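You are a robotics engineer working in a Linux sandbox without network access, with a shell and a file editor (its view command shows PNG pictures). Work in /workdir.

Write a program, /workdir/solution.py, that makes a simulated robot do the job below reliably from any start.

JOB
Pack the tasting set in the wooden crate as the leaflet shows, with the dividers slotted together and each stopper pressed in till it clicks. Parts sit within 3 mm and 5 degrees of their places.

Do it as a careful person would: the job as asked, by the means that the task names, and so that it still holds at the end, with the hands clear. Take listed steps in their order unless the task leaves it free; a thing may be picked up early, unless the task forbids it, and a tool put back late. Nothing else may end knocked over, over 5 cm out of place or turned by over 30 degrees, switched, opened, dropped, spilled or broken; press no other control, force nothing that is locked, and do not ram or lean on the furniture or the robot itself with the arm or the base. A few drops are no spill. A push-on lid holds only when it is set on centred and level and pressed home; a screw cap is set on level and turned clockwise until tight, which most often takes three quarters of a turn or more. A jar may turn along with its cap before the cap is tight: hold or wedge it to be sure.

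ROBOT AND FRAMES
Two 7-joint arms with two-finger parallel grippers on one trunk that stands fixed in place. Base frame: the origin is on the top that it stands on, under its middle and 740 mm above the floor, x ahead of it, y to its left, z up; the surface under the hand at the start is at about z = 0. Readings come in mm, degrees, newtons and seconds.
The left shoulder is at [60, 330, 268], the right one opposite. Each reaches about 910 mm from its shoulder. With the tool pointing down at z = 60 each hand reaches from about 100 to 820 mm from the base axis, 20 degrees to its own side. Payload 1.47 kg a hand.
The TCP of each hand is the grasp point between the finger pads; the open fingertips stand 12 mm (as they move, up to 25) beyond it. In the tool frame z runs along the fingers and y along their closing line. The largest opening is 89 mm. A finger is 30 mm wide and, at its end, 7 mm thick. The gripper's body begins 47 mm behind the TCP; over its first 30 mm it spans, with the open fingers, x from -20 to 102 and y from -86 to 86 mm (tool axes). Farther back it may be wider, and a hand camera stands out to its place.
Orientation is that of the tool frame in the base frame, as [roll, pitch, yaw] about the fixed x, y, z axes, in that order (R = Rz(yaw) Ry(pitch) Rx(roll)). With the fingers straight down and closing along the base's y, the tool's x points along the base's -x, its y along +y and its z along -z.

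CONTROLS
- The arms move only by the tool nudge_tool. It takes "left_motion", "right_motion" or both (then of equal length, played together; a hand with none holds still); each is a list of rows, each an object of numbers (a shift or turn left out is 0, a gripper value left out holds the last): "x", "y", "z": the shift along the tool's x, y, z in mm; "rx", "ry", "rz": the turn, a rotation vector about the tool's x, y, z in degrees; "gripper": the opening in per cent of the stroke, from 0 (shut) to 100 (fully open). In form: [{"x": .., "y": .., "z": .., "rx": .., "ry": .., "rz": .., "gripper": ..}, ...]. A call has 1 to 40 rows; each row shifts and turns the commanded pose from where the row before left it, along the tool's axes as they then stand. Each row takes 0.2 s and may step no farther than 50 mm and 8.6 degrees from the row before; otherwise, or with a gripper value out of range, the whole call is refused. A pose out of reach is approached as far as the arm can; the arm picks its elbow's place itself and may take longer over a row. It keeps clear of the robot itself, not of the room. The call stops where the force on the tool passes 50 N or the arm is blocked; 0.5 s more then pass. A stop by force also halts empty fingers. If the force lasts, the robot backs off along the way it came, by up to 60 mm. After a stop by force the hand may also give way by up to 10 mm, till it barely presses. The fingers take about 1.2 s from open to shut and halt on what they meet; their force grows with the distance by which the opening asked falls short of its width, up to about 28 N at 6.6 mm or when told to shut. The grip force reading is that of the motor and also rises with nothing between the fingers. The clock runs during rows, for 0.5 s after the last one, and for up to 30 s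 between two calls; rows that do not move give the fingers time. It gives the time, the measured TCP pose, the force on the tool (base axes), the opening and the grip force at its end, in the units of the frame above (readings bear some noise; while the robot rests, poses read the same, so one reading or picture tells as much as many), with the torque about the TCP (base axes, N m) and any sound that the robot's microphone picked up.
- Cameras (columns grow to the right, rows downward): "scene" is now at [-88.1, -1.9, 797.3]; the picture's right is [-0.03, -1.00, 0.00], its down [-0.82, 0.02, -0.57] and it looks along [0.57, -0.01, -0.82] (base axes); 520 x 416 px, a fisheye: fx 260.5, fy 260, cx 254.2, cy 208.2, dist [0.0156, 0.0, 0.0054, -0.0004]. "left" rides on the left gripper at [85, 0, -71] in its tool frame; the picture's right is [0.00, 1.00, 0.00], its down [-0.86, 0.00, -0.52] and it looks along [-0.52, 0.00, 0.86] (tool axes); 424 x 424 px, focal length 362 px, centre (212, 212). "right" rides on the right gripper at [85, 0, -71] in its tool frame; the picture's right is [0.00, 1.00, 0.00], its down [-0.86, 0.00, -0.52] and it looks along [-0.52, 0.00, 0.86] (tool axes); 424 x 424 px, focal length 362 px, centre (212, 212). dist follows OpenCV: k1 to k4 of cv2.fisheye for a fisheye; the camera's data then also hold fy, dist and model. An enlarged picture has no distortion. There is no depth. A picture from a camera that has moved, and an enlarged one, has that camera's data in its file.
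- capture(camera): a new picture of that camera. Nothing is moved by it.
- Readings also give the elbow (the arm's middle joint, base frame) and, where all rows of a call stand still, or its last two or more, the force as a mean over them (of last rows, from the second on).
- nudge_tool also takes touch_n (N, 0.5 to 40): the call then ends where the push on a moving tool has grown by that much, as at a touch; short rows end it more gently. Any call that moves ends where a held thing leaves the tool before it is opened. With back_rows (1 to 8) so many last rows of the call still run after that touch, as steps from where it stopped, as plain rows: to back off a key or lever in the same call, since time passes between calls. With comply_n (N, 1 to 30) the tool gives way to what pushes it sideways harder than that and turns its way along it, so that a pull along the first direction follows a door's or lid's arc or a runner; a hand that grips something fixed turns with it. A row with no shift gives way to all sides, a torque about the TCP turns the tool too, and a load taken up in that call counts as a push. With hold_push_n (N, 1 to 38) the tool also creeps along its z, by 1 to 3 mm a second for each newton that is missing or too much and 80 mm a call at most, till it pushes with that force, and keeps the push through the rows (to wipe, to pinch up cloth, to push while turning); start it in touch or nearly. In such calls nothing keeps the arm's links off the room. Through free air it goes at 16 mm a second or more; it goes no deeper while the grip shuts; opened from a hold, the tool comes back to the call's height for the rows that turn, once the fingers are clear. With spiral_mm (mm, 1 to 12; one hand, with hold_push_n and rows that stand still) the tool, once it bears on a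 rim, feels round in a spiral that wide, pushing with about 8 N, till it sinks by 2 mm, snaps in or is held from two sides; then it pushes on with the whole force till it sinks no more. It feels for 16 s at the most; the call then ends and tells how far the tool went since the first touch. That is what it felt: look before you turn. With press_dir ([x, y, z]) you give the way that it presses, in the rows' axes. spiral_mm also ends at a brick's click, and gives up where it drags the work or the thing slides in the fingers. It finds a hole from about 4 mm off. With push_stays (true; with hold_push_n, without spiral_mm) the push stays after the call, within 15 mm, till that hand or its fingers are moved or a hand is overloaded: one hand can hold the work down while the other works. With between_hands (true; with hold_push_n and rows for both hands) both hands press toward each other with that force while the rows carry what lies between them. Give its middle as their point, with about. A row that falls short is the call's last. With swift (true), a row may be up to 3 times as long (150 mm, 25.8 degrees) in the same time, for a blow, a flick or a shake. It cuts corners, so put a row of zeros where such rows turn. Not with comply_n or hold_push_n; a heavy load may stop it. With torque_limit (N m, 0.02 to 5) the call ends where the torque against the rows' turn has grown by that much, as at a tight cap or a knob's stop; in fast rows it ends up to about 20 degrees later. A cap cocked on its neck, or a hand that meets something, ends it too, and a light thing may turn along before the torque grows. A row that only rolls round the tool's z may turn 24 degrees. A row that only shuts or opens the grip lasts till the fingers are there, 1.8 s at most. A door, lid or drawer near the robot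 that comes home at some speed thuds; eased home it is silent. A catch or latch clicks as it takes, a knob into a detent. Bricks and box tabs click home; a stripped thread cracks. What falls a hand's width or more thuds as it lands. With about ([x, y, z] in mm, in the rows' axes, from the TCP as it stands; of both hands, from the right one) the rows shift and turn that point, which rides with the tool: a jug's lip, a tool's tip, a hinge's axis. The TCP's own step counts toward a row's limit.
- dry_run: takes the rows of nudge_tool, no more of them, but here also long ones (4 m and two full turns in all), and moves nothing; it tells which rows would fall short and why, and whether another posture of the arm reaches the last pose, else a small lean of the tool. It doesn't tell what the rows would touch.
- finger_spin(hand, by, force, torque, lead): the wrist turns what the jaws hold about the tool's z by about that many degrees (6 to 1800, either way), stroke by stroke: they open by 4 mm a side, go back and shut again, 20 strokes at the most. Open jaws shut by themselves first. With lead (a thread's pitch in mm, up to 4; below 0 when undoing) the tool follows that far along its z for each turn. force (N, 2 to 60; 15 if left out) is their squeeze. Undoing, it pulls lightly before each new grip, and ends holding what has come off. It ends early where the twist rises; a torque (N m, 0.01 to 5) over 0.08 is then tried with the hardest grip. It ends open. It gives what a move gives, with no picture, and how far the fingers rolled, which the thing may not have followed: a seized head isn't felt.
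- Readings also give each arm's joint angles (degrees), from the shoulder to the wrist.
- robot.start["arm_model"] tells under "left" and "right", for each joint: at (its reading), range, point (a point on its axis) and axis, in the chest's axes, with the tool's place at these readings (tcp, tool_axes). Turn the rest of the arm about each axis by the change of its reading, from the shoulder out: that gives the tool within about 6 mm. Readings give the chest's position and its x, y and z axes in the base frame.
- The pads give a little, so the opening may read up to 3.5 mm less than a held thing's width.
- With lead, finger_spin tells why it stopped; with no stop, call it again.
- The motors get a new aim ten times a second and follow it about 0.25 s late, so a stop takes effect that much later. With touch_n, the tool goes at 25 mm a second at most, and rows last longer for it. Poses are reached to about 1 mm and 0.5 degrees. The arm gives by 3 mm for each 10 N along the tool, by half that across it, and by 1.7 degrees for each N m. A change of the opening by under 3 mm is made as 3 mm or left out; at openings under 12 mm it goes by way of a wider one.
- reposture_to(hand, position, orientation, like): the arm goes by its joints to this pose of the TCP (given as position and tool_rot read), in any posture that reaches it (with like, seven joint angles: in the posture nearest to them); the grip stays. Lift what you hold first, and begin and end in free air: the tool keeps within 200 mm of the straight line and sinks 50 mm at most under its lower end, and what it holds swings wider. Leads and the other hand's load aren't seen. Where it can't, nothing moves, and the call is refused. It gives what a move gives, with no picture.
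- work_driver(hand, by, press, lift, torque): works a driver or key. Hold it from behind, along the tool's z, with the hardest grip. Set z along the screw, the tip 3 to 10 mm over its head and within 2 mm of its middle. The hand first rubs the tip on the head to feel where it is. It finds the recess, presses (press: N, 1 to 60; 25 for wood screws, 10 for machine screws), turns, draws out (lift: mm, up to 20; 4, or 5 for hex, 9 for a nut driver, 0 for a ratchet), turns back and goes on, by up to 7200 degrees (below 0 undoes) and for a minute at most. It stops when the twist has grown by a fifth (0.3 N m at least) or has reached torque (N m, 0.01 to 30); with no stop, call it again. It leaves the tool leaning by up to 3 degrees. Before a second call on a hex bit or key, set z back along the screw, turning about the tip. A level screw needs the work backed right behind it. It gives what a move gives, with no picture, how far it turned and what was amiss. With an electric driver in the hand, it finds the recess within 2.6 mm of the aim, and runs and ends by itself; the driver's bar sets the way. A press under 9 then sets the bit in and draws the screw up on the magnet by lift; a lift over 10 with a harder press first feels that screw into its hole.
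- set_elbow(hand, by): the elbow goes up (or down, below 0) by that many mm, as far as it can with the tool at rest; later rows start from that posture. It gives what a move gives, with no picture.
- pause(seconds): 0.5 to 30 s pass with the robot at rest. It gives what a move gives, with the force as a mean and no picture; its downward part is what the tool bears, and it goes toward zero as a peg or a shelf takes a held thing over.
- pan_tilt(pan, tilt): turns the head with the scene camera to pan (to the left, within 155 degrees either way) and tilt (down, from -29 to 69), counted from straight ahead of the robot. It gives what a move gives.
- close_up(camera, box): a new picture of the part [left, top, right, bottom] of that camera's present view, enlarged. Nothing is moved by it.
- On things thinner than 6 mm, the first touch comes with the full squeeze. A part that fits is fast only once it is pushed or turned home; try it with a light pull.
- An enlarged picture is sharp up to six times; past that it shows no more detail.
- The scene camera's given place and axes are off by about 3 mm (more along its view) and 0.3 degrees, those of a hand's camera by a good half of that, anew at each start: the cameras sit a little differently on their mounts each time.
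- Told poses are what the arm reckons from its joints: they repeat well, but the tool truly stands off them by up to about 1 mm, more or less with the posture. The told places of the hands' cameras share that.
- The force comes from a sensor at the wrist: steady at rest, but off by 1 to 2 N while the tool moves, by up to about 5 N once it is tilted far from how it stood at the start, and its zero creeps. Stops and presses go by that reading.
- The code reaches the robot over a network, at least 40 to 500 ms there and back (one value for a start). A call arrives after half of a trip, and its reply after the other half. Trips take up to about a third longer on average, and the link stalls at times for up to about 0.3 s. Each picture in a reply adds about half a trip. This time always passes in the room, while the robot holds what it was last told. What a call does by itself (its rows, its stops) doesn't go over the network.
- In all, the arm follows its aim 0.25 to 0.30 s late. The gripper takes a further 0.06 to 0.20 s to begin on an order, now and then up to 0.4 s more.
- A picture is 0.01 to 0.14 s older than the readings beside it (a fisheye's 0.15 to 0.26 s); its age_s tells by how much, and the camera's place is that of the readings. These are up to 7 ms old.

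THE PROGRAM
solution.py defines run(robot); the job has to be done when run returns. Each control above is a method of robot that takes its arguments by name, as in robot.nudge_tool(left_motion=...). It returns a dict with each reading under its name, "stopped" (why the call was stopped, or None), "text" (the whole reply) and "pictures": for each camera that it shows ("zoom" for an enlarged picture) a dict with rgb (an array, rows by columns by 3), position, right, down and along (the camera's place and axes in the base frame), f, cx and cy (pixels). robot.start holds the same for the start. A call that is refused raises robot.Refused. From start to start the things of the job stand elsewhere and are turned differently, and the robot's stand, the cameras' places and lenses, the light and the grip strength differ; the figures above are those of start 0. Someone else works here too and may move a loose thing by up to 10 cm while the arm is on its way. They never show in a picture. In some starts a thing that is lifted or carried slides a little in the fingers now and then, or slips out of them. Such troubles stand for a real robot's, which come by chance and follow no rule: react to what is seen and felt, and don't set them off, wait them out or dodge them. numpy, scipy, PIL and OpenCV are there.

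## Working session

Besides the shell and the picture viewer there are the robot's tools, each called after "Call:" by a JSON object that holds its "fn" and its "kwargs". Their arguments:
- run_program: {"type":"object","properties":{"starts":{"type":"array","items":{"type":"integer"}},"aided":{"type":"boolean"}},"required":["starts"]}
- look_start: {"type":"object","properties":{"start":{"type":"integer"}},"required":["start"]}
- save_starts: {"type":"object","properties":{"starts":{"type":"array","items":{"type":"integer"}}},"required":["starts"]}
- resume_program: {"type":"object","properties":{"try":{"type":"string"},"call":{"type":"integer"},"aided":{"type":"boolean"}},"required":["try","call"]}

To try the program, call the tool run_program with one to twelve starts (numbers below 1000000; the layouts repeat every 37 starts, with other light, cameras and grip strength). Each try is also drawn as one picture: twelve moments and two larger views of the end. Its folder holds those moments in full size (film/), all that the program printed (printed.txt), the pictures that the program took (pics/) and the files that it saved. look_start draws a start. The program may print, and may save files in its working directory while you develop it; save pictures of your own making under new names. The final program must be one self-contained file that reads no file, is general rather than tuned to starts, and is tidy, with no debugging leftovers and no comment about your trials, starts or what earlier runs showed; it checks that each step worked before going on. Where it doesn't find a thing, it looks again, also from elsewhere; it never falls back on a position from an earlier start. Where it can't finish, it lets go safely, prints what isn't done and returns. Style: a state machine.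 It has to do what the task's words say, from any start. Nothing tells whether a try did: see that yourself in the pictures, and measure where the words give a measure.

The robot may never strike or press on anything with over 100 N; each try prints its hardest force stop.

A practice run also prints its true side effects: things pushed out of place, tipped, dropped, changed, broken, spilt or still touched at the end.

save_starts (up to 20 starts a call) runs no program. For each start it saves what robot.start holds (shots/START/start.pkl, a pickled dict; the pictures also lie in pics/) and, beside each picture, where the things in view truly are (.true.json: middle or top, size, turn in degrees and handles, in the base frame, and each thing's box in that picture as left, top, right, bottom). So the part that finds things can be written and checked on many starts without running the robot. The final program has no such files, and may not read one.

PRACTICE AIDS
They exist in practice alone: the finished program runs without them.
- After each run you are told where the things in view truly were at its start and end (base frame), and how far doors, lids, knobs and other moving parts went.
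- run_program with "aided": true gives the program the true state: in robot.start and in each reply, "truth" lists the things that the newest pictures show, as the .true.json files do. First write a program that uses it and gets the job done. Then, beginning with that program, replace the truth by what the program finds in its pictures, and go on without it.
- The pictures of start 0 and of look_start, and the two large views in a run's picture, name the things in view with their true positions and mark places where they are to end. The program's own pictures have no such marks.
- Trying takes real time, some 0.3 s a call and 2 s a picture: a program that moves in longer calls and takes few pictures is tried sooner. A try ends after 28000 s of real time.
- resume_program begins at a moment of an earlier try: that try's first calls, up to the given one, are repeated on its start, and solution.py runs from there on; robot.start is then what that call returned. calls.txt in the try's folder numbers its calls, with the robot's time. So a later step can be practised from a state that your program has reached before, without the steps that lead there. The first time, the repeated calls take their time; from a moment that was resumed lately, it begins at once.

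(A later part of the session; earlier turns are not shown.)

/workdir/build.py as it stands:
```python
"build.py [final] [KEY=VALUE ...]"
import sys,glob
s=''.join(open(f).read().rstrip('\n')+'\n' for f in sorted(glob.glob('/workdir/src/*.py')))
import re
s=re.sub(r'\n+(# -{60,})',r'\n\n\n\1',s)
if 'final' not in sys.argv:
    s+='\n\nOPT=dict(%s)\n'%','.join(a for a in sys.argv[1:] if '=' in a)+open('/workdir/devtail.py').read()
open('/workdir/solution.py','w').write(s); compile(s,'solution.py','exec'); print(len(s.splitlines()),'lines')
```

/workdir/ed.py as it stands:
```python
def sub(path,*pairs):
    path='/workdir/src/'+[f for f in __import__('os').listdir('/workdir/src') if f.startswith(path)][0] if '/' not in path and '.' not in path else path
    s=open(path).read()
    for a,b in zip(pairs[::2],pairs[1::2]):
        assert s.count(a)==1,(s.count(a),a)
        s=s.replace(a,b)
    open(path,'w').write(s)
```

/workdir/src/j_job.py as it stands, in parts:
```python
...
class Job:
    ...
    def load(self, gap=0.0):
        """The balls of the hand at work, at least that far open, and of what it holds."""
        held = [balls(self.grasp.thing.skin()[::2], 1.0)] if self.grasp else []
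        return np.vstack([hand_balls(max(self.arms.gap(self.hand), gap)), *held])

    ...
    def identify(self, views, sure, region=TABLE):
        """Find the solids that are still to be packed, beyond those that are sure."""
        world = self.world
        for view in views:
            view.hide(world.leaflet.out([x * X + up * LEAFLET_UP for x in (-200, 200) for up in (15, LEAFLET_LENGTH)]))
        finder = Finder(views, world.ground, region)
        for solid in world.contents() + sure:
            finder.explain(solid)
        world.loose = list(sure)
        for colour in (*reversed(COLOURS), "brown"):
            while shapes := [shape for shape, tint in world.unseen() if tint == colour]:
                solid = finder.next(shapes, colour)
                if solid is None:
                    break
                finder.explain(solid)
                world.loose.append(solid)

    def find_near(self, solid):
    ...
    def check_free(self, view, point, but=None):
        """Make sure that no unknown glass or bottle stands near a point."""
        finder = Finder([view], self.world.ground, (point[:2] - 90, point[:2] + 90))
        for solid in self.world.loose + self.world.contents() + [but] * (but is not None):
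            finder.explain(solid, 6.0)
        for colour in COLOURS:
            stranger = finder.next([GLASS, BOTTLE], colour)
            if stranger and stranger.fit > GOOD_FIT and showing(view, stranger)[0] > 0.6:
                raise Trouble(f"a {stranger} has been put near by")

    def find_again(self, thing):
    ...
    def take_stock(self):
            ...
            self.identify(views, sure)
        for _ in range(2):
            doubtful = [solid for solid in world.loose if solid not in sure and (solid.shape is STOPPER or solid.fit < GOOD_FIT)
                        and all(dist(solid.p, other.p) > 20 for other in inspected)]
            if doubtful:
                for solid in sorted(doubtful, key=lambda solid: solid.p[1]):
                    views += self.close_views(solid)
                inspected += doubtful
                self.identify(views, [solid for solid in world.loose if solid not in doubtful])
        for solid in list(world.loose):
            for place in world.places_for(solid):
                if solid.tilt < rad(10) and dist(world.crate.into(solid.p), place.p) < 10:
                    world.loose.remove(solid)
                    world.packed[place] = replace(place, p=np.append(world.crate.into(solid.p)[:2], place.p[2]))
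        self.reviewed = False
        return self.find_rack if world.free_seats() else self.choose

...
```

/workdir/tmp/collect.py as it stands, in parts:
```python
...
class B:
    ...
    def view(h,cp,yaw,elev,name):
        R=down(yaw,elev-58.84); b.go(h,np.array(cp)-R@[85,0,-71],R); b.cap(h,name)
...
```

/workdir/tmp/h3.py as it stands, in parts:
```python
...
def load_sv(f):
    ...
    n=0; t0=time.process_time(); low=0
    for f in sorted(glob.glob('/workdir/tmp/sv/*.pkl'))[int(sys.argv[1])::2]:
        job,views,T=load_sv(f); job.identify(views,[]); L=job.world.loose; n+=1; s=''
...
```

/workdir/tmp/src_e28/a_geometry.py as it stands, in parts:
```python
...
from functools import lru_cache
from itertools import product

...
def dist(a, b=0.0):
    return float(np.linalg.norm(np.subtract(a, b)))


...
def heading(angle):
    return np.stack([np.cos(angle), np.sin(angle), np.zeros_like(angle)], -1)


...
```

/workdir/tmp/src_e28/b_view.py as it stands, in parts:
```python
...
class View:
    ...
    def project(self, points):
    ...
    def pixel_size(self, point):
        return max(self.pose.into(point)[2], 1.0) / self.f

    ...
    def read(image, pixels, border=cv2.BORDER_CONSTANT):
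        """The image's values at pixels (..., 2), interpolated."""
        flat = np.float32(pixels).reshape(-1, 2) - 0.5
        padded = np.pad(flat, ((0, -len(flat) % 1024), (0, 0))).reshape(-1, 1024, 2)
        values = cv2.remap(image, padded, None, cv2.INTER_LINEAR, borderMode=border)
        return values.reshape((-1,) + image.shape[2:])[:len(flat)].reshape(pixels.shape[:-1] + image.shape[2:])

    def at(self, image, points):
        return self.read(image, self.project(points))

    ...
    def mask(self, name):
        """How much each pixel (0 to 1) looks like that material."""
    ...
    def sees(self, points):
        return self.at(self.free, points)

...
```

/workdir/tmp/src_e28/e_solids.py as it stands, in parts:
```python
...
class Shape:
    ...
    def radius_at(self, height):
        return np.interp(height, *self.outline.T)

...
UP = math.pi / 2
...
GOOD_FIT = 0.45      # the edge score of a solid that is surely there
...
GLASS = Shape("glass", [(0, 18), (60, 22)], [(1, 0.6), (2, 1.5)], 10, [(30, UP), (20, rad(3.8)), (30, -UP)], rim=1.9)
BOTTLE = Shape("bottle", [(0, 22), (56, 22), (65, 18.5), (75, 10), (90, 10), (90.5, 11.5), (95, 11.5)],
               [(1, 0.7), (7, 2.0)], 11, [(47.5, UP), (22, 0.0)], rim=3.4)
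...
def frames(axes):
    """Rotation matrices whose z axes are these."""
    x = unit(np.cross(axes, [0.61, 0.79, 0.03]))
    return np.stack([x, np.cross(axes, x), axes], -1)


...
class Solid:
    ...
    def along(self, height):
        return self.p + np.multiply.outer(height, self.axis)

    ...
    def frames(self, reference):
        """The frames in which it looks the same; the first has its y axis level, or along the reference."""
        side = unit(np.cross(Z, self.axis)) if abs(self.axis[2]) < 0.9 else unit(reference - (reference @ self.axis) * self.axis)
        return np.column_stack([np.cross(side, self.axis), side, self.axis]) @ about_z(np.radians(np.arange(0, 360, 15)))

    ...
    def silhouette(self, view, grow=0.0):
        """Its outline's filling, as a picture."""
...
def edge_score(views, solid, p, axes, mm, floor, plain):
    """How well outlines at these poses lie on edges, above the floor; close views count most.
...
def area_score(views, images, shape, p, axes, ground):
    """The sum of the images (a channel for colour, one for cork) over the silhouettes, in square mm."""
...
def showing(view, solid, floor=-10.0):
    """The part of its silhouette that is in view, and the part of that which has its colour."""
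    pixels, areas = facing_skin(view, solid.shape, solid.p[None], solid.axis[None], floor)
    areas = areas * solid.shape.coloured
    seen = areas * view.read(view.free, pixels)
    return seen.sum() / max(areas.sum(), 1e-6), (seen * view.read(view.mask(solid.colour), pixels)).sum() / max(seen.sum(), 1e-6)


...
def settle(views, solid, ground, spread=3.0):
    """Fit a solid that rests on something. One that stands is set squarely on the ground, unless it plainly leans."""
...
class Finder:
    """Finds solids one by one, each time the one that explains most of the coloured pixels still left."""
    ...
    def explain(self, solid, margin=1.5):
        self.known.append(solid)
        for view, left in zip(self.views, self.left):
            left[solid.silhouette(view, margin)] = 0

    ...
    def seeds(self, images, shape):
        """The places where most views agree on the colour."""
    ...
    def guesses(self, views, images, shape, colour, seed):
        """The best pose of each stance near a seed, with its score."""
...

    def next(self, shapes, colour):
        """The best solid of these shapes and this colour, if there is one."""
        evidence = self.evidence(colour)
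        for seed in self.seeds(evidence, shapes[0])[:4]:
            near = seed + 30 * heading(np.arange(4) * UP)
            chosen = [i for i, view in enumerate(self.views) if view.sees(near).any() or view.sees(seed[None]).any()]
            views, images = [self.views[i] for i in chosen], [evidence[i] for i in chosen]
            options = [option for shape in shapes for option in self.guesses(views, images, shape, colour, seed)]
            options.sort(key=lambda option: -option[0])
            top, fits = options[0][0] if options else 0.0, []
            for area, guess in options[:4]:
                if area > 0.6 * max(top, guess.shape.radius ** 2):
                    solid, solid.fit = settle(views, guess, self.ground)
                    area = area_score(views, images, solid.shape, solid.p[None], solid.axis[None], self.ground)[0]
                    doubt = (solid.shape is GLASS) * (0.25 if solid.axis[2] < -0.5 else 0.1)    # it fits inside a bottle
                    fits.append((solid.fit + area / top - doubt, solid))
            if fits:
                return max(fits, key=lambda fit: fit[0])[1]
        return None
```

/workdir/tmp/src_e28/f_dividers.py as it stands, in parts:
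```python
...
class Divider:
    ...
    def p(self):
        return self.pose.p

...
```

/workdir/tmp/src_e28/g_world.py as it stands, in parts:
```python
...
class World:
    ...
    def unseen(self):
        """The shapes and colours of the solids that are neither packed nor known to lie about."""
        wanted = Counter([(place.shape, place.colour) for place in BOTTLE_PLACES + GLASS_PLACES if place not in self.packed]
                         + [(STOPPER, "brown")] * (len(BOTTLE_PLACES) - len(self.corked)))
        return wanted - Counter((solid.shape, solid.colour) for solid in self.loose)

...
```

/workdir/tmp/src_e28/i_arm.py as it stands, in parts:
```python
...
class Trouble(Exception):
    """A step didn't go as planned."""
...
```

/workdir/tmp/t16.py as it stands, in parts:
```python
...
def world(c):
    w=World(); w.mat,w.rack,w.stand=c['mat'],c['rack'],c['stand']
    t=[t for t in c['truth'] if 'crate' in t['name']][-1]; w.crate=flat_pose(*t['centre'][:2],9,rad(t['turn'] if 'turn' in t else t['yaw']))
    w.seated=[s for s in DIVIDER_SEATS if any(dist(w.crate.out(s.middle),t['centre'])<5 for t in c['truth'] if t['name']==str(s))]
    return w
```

```bash
cd /workdir && cat > tmp/e30.py <<'EOF'
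from ed import sub
s=open('src/e_solids.py').read(); i=s.index('    def next(self, shapes, colour):')
s=s[:i]+'''    def next(self, shapes, colour):
        """What the best place of this colour may be: solids of these shapes, each with its merit, the likeliest first."""
        evidence = self.evidence(colour)
        for seed in self.seeds(evidence, shapes[0])[:4]:
            near = seed + 30 * heading(np.arange(4) * UP)
            chosen = [i for i, view in enumerate(self.views) if view.sees(near).any() or view.sees(seed[None]).any()]
            views, images = [self.views[i] for i in chosen], [evidence[i] for i in chosen]
            options = [option for shape in shapes for option in self.guesses(views, images, shape, colour, seed)]
            options.sort(key=lambda option: -option[0])
            top, fits = options[0][0] if options else 0.0, []
            for rank, (area, guess) in enumerate(options):
                first_of_shape = all(other.shape is not guess.shape for _, other in options[:rank])
                if (rank < 4 or first_of_shape) and area > 0.6 * max(top, guess.shape.radius ** 2):
                    solid, solid.fit = settle(views, guess, self.ground)
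                    area = area_score(views, images, solid.shape, solid.p[None], solid.axis[None], self.ground)[0]
                    doubt = (solid.shape is GLASS) * (0.25 if solid.axis[2] < -0.5 else 0.1)    # it fits inside a bottle
                    fits.append((solid.fit + area / top - doubt, solid))
            if fits:
                return sorted(fits, key=lambda fit: -fit[0])
        return []

    def find(self, shapes, colour):
        """Solids of one colour, at most one for each of the shapes; which is which is decided for all of them together."""
        places = []
        while len(places) < len(shapes) and (fits := self.next(list(dict.fromkeys(shapes)), colour)):
            self.explain(fits[0][1])
            places.append({solid.shape: (merit, solid) for merit, solid in reversed(fits)})
        choices = ([fits[shape] for fits, shape in zip(places, order) if shape in fits] for order in permutations(shapes))
        return [solid for _, solid in max(choices, key=lambda choice: sum(merit for merit, _ in choice))]
'''
open('src/e_solids.py','w').write(s)
sub('j','''            while shapes := [shape for shape, tint in world.unseen() if tint == colour]:
                solid = finder.next(shapes, colour)
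                if solid is None:
                    break
                finder.explain(solid)
                world.loose.append(solid)
''','''            world.loose += finder.find([shape for shape, tint in world.unseen().elements() if tint == colour], colour)
''','''            stranger = finder.next([GLASS, BOTTLE], colour)
            if stranger and stranger.fit > GOOD_FIT and showing(view, stranger)[0] > 0.6:
                raise Trouble(f"a {stranger} has been put near by")
''','''            for _, stranger in finder.next([GLASS, BOTTLE], colour)[:1]:
                if stranger.fit > GOOD_FIT and showing(view, stranger)[0] > 0.6:
                    raise Trouble(f"a {stranger} has been put near by")
''')
sub('a','import product','import permutations, product')
EOF
PYTHONPATH=. python3 tmp/e30.py; head -22 src/a_geometry.py; (python3 tmp/h3.py 0 > tmp/h3_0.txt 2>&1 &); python3 tmp/h3.py 1 > tmp/h3_1.txt 2>&1; sleep 20; cat tmp/h3_?.txt | cut -c1-300
```

```text
"""Packs the tasting set in the wooden crate, as the leaflet shows.

The program is a state machine (class Job, at the end). Things are found by fitting their
known shapes to the pictures, every grasp is planned against a model of the table, and each
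step is checked by sight and by feel before the next one begins.
Lengths are in mm, in the robot's base frame; angles are in radians unless said otherwise.
"""
import math
from collections import Counter
from copy import copy
from dataclasses import dataclass, replace
from functools import lru_cache
from itertools import permutations, product

import cv2
import numpy as np
from scipy.optimize import linear_sum_assignment
from scipy.spatial import cKDTree
from scipy.spatial.distance import cdist
from scipy.spatial.transform import Rotation

# ---------------------------------------------------------------- geometry
/024_start6 []  [blue bottle [307.0, -234.0, 57.0] t0: 301 off t0 q0.36] [blue glass [85.0, -54.0, 30.0] t0: 228 off t0 q0.54]
/027_start26 []  [blue glass [182.0, -194.0, 34.0] t16: 5 off t0 q0.54]
/028_start6 []  [blue bottle [307.0, -234.0, 57.0] t0: 301 off t0 q0.36] [blue glass [85.0, -54.0, 30.0] t0: 228 off t0 q0.54]
/037_start117 []  [blue bottle [307.0, -234.0, 57.0] t0: 300 off t0 q0.36] [blue glass [85.0, -54.0, 30.0] t0: 229 off t0 q0.52]
36 sets cpu 350 low 10
/025_start14 []  [blue bottle [367.0, -259.0, 57.0] t0: 345 off t9 q0.39] [blue glass [99.0, -57.0, 30.0] t0: 263 off t0 q0.49]
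/029_start22 []  [blue bottle [346.0, -458.0, 57.0] t0: 205 off t13 q0.38] [blue glass [145.0, -418.0, 30.0] t0: 205 off t0 q0.47]
/030_start22 []  [blue bottle [346.0, -458.0, 57.0] t0: 204 off t15 q0.38] [blue glass [145.0, -418.0, 30.0] t0: 205 off t0 q0.47]
35 sets cpu 336 low 10
```

```bash
cd /workdir && cat > tmp/h4.py <<'EOF'
__name__='x'; exec(open('/workdir/tmp/h3.py').read())
out=[]
for f in sorted(glob.glob('/workdir/tmp/sv/*.pkl'))[int(sys.argv[1])::2]:
    job,views,T=load_sv(f); nx=Finder.next; rec=[]
    def g(self,shapes,colour):
        if colour=='brown': return []
        ev=self.evidence(colour); r=nx(self,shapes,colour)
        if r:
            b={}
            for m,s in reversed(r):
                per=[(area_score([v],[e],s.shape,s.p[None],s.axis[None],self.ground)[0],edge_score([v],s,s.p[None],s.axis[None],0.7,-10,0.4)[0],edge_score([v],s,s.p[None],s.axis[None],0.7,-10,0.85)[0],*showing(v,s)) for v,e in zip(views,ev)]
                b[s.shape.name]=dict(m=m,fit=s.fit,p=s.p,axis=s.axis,per=np.array(per))
            c=[t for t in T if t['name'].startswith(colour) and dist(t['centre'][:2],r[0][1].p[:2])<30]
            out.append((f,colour,'bottle' if c and 'bottle' in c[0]['name'] else 'glass',c[0] if c else None,b))
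        return r
    Finder.next=g; job.identify(views,[]); Finder.next=nx
pickle.dump(out,open('/workdir/tmp/h4_%s.pkl'%sys.argv[1],'wb'))
EOF
(python3 tmp/h4.py 0 &); python3 tmp/h4.py 1; sleep 25; cat > tmp/h5.py <<'EOF'
import pickle,numpy as np
R=[r for k in '01' for r in pickle.load(open('/workdir/tmp/h4_%s.pkl'%k,'rb'))]
if __name__=='__main__':
  for kind in ('bottle','glass'):
    L=[]
    for f,colour,k,t,b in R:
        if k==kind and len(b)==2:
            B,G=b['bottle'],b['glass']; L.append((B['m']-G['m'],f[16:-4],colour,B['fit'],G['fit'],B['per'][:,0].sum(),G['per'][:,0].sum(),B['p'].round(),round(B['axis'][2],2),round(G['axis'][2],2)))
    L.sort(key=lambda r:r[0]); print(kind,len(L),sum(k==kind for _,_,k,_,_ in R))
    for r in (L[:16] if kind=='bottle' else L[-14:]): print('%.2f %s %s fit %.2f %.2f area %.0f %.0f'%r[:7],*r[7:])
EOF
python3 tmp/h5.py
```

```text
Traceback (most recent call last):
  File "/workdir/tmp/h5.py", line 2, in <module>
    R=[r for k in '01' for r in pickle.load(open('/workdir/tmp/h4_%s.pkl'%k,'rb'))]
                                            ~~~~^^^^^^^^^^^^^^^^^^^^^^^^^^^^^^^^^
FileNotFoundError: [Errno 2] No such file or directory: '/workdir/tmp/h4_0.pkl'
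```

```bash
cd /workdir && sleep 30; python3 tmp/h5.py
```

```text
bottle 213 213
-0.16 029_start22 blue fit 0.45 0.47 area 3147 4147 [ 346. -457.   56.] 1.0 1.0
-0.15 030_start22 blue fit 0.45 0.47 area 3217 4197 [ 346. -457.   56.] 1.0 1.0
-0.10 038_start170 blue fit 0.44 0.46 area 3457 4261 [ 345. -457.   56.] 1.0 1.0
-0.01 038_start173 green fit 0.41 0.55 area 6101 5893 [ 503. -213.   56.] 1.0 1.0
0.00 037_start146 blue fit 0.51 0.53 area 7037 7669 [ 364. -350.   56.] 1.0 1.0
0.00 029_start1 blue fit 0.55 0.51 area 6389 7435 [ 383. -352.   56.] 1.0 1.0
0.01 028_start1 blue fit 0.55 0.51 area 6322 7284 [ 383. -352.   56.] 1.0 1.0
0.02 030_start4 blue fit 0.49 0.53 area 6999 7268 [ 369. -407.   56.] 1.0 1.0
0.03 037_start112 blue fit 0.54 0.52 area 6939 7665 [ 384. -352.   56.] 1.0 1.0
0.03 026_start8 orange fit 0.51 0.57 area 9304 9320 [ 276. -157.   56.] 1.0 1.0
0.03 029_start17 blue fit 0.52 0.48 area 6976 7824 [ 385. -342.   56.] 1.0 1.0
0.04 035_start109 blue fit 0.53 0.51 area 6633 7238 [ 365. -349.   56.] 1.0 1.0
0.04 037_start126 blue fit 0.46 0.46 area 6922 7382 [ 331. -336.   56.] 1.0 1.0
0.04 038_start172 blue fit 0.51 0.51 area 6935 7330 [ 325. -309.   56.] 1.0 1.0
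0.04 028_start17 blue fit 0.55 0.51 area 6950 7782 [ 385. -343.   56.] 1.0 1.0
0.05 038_start168 blue fit 0.41 0.49 area 6825 6537 [ 404. -268.   56.] 1.0 1.0
glass 637 639
-0.12 037_start142 green fit 0.35 0.51 area 7205 7661 [308. -92.  55.] 0.99 1.0
-0.12 027_start13 green fit 0.33 0.55 area 7495 7549 [307. -93.  54.] 0.99 1.0
-0.12 037_start119 orange fit 0.34 0.47 area 6202 6933 [447. -89.  54.] 0.98 1.0
-0.11 030_start22 blue fit 0.38 0.62 area 1985 1926 [ 145. -421.   45.] 0.97 1.0
-0.11 035_start107 green fit 0.34 0.53 area 8005 8199 [336. -87.  56.] 0.98 1.0
-0.10 026_start7 blue fit 0.36 0.55 area 5494 5576 [ 357. -106.   56.] 0.99 1.0
-0.10 025_start14 green fit 0.30 0.53 area 7294 7106 [358. -43.  54.] 0.98 1.0
-0.10 029_start22 blue fit 0.38 0.63 area 1991 1888 [ 145. -421.   44.] 0.97 1.0
-0.06 025_start7 blue fit 0.37 0.55 area 5556 5399 [ 356. -107.   57.] 0.98 1.0
-0.04 028_start7 blue fit 0.36 0.54 area 5767 5506 [ 356. -106.   56.] 0.98 1.0
0.17 025_start14 blue fit 0.39 0.58 area 1270 552 [ 90. -54.  48.] 0.99 1.0
0.36 024_start6 blue fit 0.36 0.39 area 1352 1047 [ 70. -50.  48.] 1.0 -0.97
0.41 028_start6 blue fit 0.36 0.37 area 1345 990 [ 69. -50.  48.] 1.0 -0.97
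0.59 037_start117 blue fit 0.36 0.38 area 1503 855 [ 70. -50.  48.] 1.0 -0.97
```

```bash
cd /workdir && cat > tmp/h6.py <<'EOF'
__name__='x'; exec(open('/workdir/tmp/h3.py').read())
rows=[]
for run,colour,P in (('029_start22','blue',(346,-458,56.5)),('037_start146','blue',(364,-350,56.5)),('037_start117','blue',(85,-54,30))):
    job,views,T=load_sv('/workdir/tmp/sv/%s.pkl'%run); P=np.array(P,float); tiles=[]
    s=Solid(BOTTLE if P[2]>40 else GLASS,colour,P,Z)
    for v in views:
        if showing(v,s)[0]<0.1: continue
        c=v.project(P); r=65/v.pixel_size(P); M=np.float32([[100/r,0,100-100/r*c[0]],[0,100/r,100-100/r*c[1]]])
        im=cv2.warpAffine(np.uint8(v.rgb*(0.6+0.4*v.free[...,None])),M,(200,200)); m=cv2.warpAffine(np.uint8(255*v.mask(colour)),M,(200,200))
        sil=cv2.warpAffine(np.uint8(s.silhouette(v)),M,(200,200)); m=np.dstack([m]*3); cv2.drawContours(m,cv2.findContours(sil,cv2.RETR_EXTERNAL,cv2.CHAIN_APPROX_NONE)[0],-1,(255,0,0),1)
        tiles+=[im,m]
    tiles=(tiles+[np.zeros((200,200,3),np.uint8)]*8)[:8]; rows.append(np.hstack(tiles))
Image.fromarray(np.vstack(rows)).save('/workdir/tmp/m.png')
EOF
rm tmp/m.png; python3 tmp/h6.py
```

```text
(no output)
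```

View /workdir/tmp/m.png

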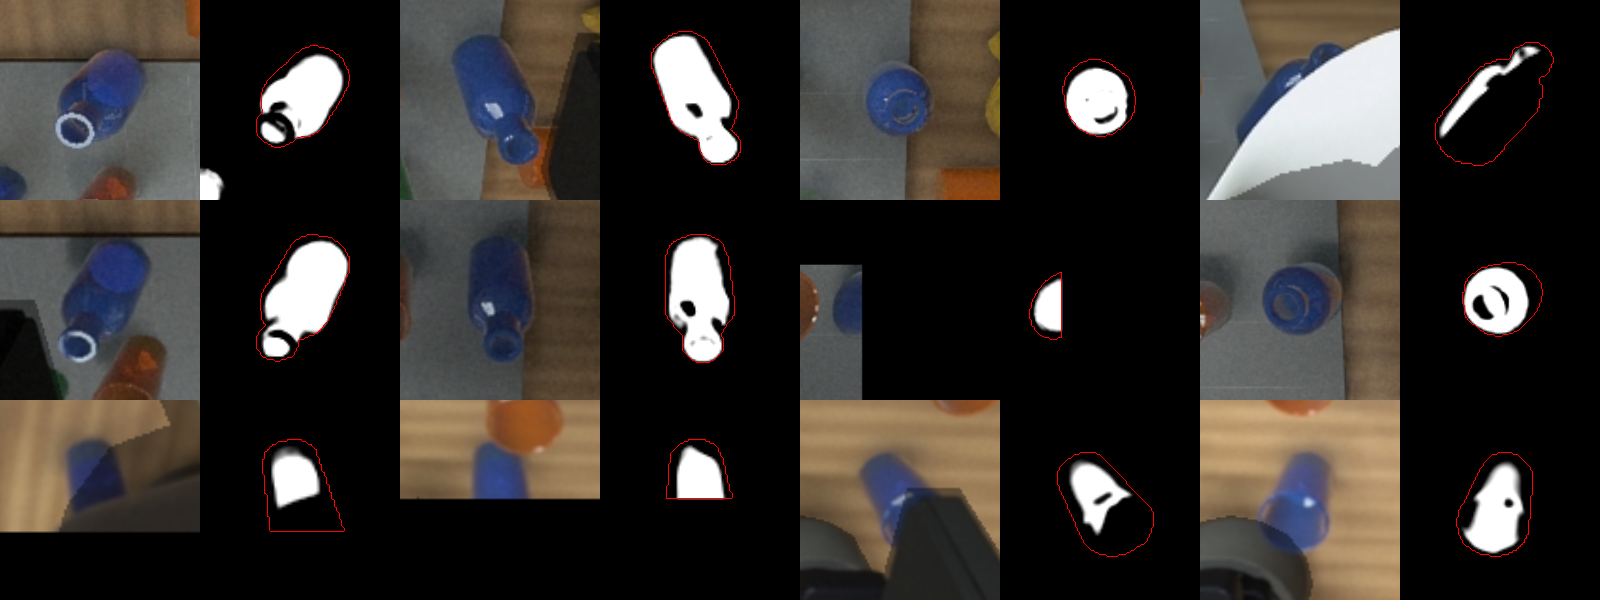

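```bash
cd /workdir && cat > tmp/h7.py <<'EOF'
__name__='x'; exec(open('/workdir/tmp/h3.py').read()); exec(open('/workdir/tmp/h5.py').read())
out=[]; cache={}
def beyond(views,bottle,glass,others):
    h=np.linspace(-40,44,22); core=bottle.along(h)[:,None]+0.45*BOTTLE.radius_at(h)[:,None,None]*(heading(np.arange(4)*UP)@frames(bottle.axis).T)
    a=b=0
    for v in views:
        m=v.free*~glass.silhouette(v,1.5)
        for o in others: m=m*~o.silhouette(v,1.5)
        w=v.at(m.astype(np.float32),core); a+=(w*v.at(v.mask(bottle.colour),core)).sum(); b+=w.sum()
    return a,b
for f,colour,k,t,b in R:
    if len(b)<2: continue
    if f not in cache: cache={f:load_sv(f)}; known=[]
    job,views,T=cache[f]; B=Solid(BOTTLE,colour,b['bottle']['p'],b['bottle']['axis']); G=Solid(GLASS,colour,b['glass']['p'],b['glass']['axis'])
    a,n=beyond(views,B,G,known); known.append(B if b['bottle']['m']>b['glass']['m'] else G)
    out.append((k,f[16:-4],colour,a,n,b['bottle']['fit'],b['glass']['fit'],b['bottle']['m']-b['glass']['m'],B.p.round(),B.axis[2]))
pickle.dump(out,open('/workdir/tmp/h7.pkl','wb'))
for kind in ('bottle','glass'):
    L=sorted([r for r in out if r[0]==kind],key=lambda r:(r[3]+4)/(r[4]+10))
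    for r in (L[:10] if kind=='bottle' else L[-12:]): print('%.2f'%((r[3]+4)/(r[4]+10)),'%s %s %s %.0f/%.0f fit %.2f %.2f dm %.2f %s %.2f'%r)
EOF
python3 tmp/h7.py
```

```text
0.48 bottle 030_start22 blue 6/12 fit 0.45 0.47 dm -0.15 [ 346. -457.   56.] 1.00
0.49 bottle 026_start12 blue 8/15 fit 0.57 0.49 dm 0.12 [ 350. -263.   56.] 1.00
0.49 bottle 027_start12 blue 8/15 fit 0.57 0.49 dm 0.10 [ 350. -263.   56.] 1.00
0.50 bottle 029_start22 blue 7/12 fit 0.45 0.47 dm -0.16 [ 346. -457.   56.] 1.00
0.52 bottle 030_start20 blue 3/4 fit 0.52 0.48 dm 0.08 [ 402. -270.   56.] 1.00
0.53 bottle 024_start0 green 5/6 fit 0.55 0.52 dm 0.21 [ 382. -264.   56.] 1.00
0.53 bottle 029_start20 blue 4/5 fit 0.52 0.49 dm 0.06 [ 402. -270.   56.] 1.00
0.53 bottle 037_start119 blue 9/15 fit 0.57 0.50 dm 0.16 [ 356. -284.   56.] 1.00
0.53 bottle 025_start14 blue 10/17 fit 0.53 0.48 dm 0.16 [ 368. -258.   56.] 1.00
0.53 bottle 038_start168 blue 3/4 fit 0.41 0.49 dm 0.05 [ 404. -268.   56.] 1.00
0.40 glass 038_start167 green 0/0 fit 0.35 0.59 dm -0.19 [ 151. -206.   21.] 0.04
0.40 glass 038_start170 blue 0/0 fit 0.40 0.61 dm -0.14 [ 145. -419.   44.] 0.98
0.40 glass 038_start170 green 0/0 fit 0.36 0.58 dm -0.21 [ 251. -393.   54.] 0.99
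0.41 glass 035_start107 orange 7/17 fit 0.25 0.48 dm -0.22 [450. -93.  56.] 1.00
0.41 glass 025_start14 green 5/12 fit 0.36 0.57 dm -0.36 [ 425. -107.   55.] 0.95
0.46 glass 029_start19 orange 74/160 fit 0.25 0.50 dm -0.54 [ 433. -182.   32.] -0.13
0.51 glass 029_start17 blue 82/161 fit 0.27 0.51 dm -0.45 [ 428. -235.   31.] -0.17
0.54 glass 038_start167 orange 105/193 fit 0.25 0.51 dm -0.41 [ 433. -178.   33.] -0.01
0.55 glass 028_start19 orange 104/187 fit 0.24 0.49 dm -0.44 [ 434. -179.   33.] 0.06
0.58 glass 038_start165 blue 90/154 fit 0.26 0.50 dm -0.34 [ 426. -236.   30.] -0.15
0.59 glass 037_start138 blue 169/282 fit 0.30 0.46 dm -0.19 [ 323. -200.   28.] -0.21
0.63 glass 035_start101 blue 178/281 fit 0.29 0.46 dm -0.17 [ 324. -195.   30.] -0.06
```

```bash
cd /workdir && cat > tmp/h8.py <<'EOF'
__name__='x'; exec(open('/workdir/tmp/h5.py').read())
from collections import defaultdict
import itertools
G=defaultdict(list)
for f,colour,k,t,b in R:
    if len(b)==2:
        B,g=b['bottle'],b['glass']; ab,ag=B['per'][:,0].sum(),g['per'][:,0].sum()
        G[f,colour].append((k,B['fit'],g['fit'],(ab-ag)/max(ab,ag),(ab-ag)/(max(ab,ag)+4000),g['axis'][2]<-0.5))
res=[]
for wg,wa,wb in itertools.product((0.25,0.5,0.75,1),(0,0.1,0.25,0.5,1),(0,1)):
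    M=[]
    for key,L in G.items():
        s=lambda r: r[1]-wg*r[2]+wa*r[3+wb]
        b=[s(r) for r in L if r[0]=='bottle']; g=[s(r) for r in L if r[0]=='glass']
        if b and g: M.append(max(b)-max(g))
    M=np.sort(M); res.append((M[:8].mean()/np.median(M),wg,wa,wb,M[:8].round(2),np.median(M).round(2)))
for r in sorted(res,key=lambda r:-r[0])[:8]+[r for r in res if r[1]==1]: print(*r)
EOF
python3 tmp/h8.py
```

```text
0.4691770881845082 0.5 0 0 [0.09 0.11 0.11 0.12 0.12 0.12 0.12 0.13] 0.25
0.4691770881845082 0.5 0 1 [0.09 0.11 0.11 0.12 0.12 0.12 0.12 0.13] 0.25
0.4683003491703002 0.25 0 0 [0.08 0.09 0.1  0.1  0.11 0.13 0.14 0.14] 0.24
0.4683003491703002 0.25 0 1 [0.08 0.09 0.1  0.1  0.11 0.13 0.14 0.14] 0.24
0.43833235308815244 0.25 0.1 1 [0.07 0.09 0.09 0.09 0.12 0.14 0.15 0.15] 0.25
0.4304498270793599 0.5 0.1 1 [0.09 0.11 0.11 0.11 0.12 0.12 0.13 0.13] 0.26
0.3844666549324097 0.75 0 0 [0.08 0.08 0.09 0.09 0.09 0.1  0.1  0.11] 0.25
0.3844666549324097 0.75 0 1 [0.08 0.08 0.09 0.09 0.09 0.1  0.1  0.11] 0.25
0.2946877359835049 1 0 0 [0.04 0.06 0.06 0.07 0.07 0.07 0.08 0.12] 0.24
0.2946877359835049 1 0 1 [0.04 0.06 0.06 0.07 0.07 0.07 0.08 0.12] 0.24
0.2585836746351361 1 0.1 0 [0.01 0.01 0.03 0.08 0.09 0.1  0.1  0.14] 0.27
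0.28835774851209794 1 0.1 1 [0.03 0.04 0.05 0.08 0.09 0.09 0.09 0.13] 0.26
0.1873271849779252 1 0.25 0 [-0.07 -0.03 -0.01  0.1   0.1   0.1   0.14  0.14] 0.31
0.281124909823794 1 0.25 1 [0.02 0.02 0.03 0.09 0.09 0.12 0.12 0.15] 0.28
-0.016862895746122524 1 0.5 0 [-0.19 -0.11 -0.08 -0.04  0.07  0.08  0.11  0.11] 0.37
0.247754580761929 1 0.5 1 [-0.02 -0.01  0.01  0.1   0.11  0.15  0.15  0.15] 0.32
-0.30818692816532456 1 1 0 [-0.44 -0.32 -0.27 -0.22 -0.07 -0.05  0.03  0.14] 0.49
0.09288759975047305 1 1 1 [-0.1  -0.06 -0.04  0.08  0.08  0.11  0.11  0.12] 0.39
```

```bash
cd /workdir && cat > tmp/e31.py <<'EOF'
from ed import sub
sub('e','''        """What the best place of this colour may be: solids of these shapes, each with its merit, the likeliest first."""''',
'''        """The best solid of each of these shapes, at the best place of this colour."""''',
'''                    doubt = (solid.shape is GLASS) * (0.25 if solid.axis[2] < -0.5 else 0.1)    # it fits inside a bottle
                    fits.append((solid.fit + area / top - doubt, solid))
            if fits:
                return sorted(fits, key=lambda fit: -fit[0])
        return []
''','''                    fits.append((solid.fit + area / top - 0.15 * (solid.shape is GLASS and solid.axis[2] < -0.5), solid))
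            if fits:
                return {solid.shape: solid for _, solid in sorted(fits, key=lambda fit: fit[0])}
        return {}
''','''        places = []
        while len(places) < len(shapes) and (fits := self.next(list(dict.fromkeys(shapes)), colour)):
            self.explain(fits[0][1])
            places.append({solid.shape: (merit, solid) for merit, solid in reversed(fits)})
        choices = ([fits[shape] for fits, shape in zip(places, order) if shape in fits] for order in permutations(shapes))
        return [solid for _, solid in max(choices, key=lambda choice: sum(merit for merit, _ in choice))]
''','''        def likeness(solid):
            return 0.13 + solid.fit / 2 if solid.shape is GLASS else solid.fit      # a glass's outline fits a bottle too
        places = []
        while len(places) < len(shapes) and (fits := self.next(list(dict.fromkeys(shapes)), colour)):
            self.explain(max(fits.values(), key=likeness))
            places.append(fits)
        choices = ([fits[shape] for fits, shape in zip(places, order) if shape in fits] for order in permutations(shapes))
        return max(choices, key=lambda solids: sum(map(likeness, solids)))
''')
sub('j','''            for _, stranger in finder.next([GLASS, BOTTLE], colour)[:1]:
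''','''            for stranger in finder.next([GLASS, BOTTLE], colour).values():
''','''                self.identify(views, [solid for solid in world.loose if solid not in doubtful])
''','''                doubtful += [solid for solid in world.loose for other in doubtful      # and what they may be mixed up with
                             if solid.colour == other.colour and solid.shape is not other.shape]
                self.identify(views, [solid for solid in world.loose if solid not in doubtful])
''')
EOF
PYTHONPATH=. python3 tmp/e31.py; (python3 tmp/h3.py 0 > tmp/h3_0.txt 2>&1 &); python3 tmp/h3.py 1 > tmp/h3_1.txt 2>&1; sleep 25; cat tmp/h3_?.txt | cut -c1-300
```

```text
/024_start6 []  [blue glass [85.0, -54.0, 30.0] t0: 11 off t166 q0.39]
/027_start26 []  [blue glass [182.0, -194.0, 34.0] t16: 5 off t0 q0.54]
/028_start6 []  [blue glass [85.0, -54.0, 30.0] t0: 11 off t165 q0.37]
/037_start117 []  [blue glass [85.0, -54.0, 30.0] t0: 9 off t166 q0.38]
36 sets cpu 333 low 10
35 sets cpu 321 low 9
```

```bash
cd /workdir && python3 build.py most=10
```

```text
2830 lines
```

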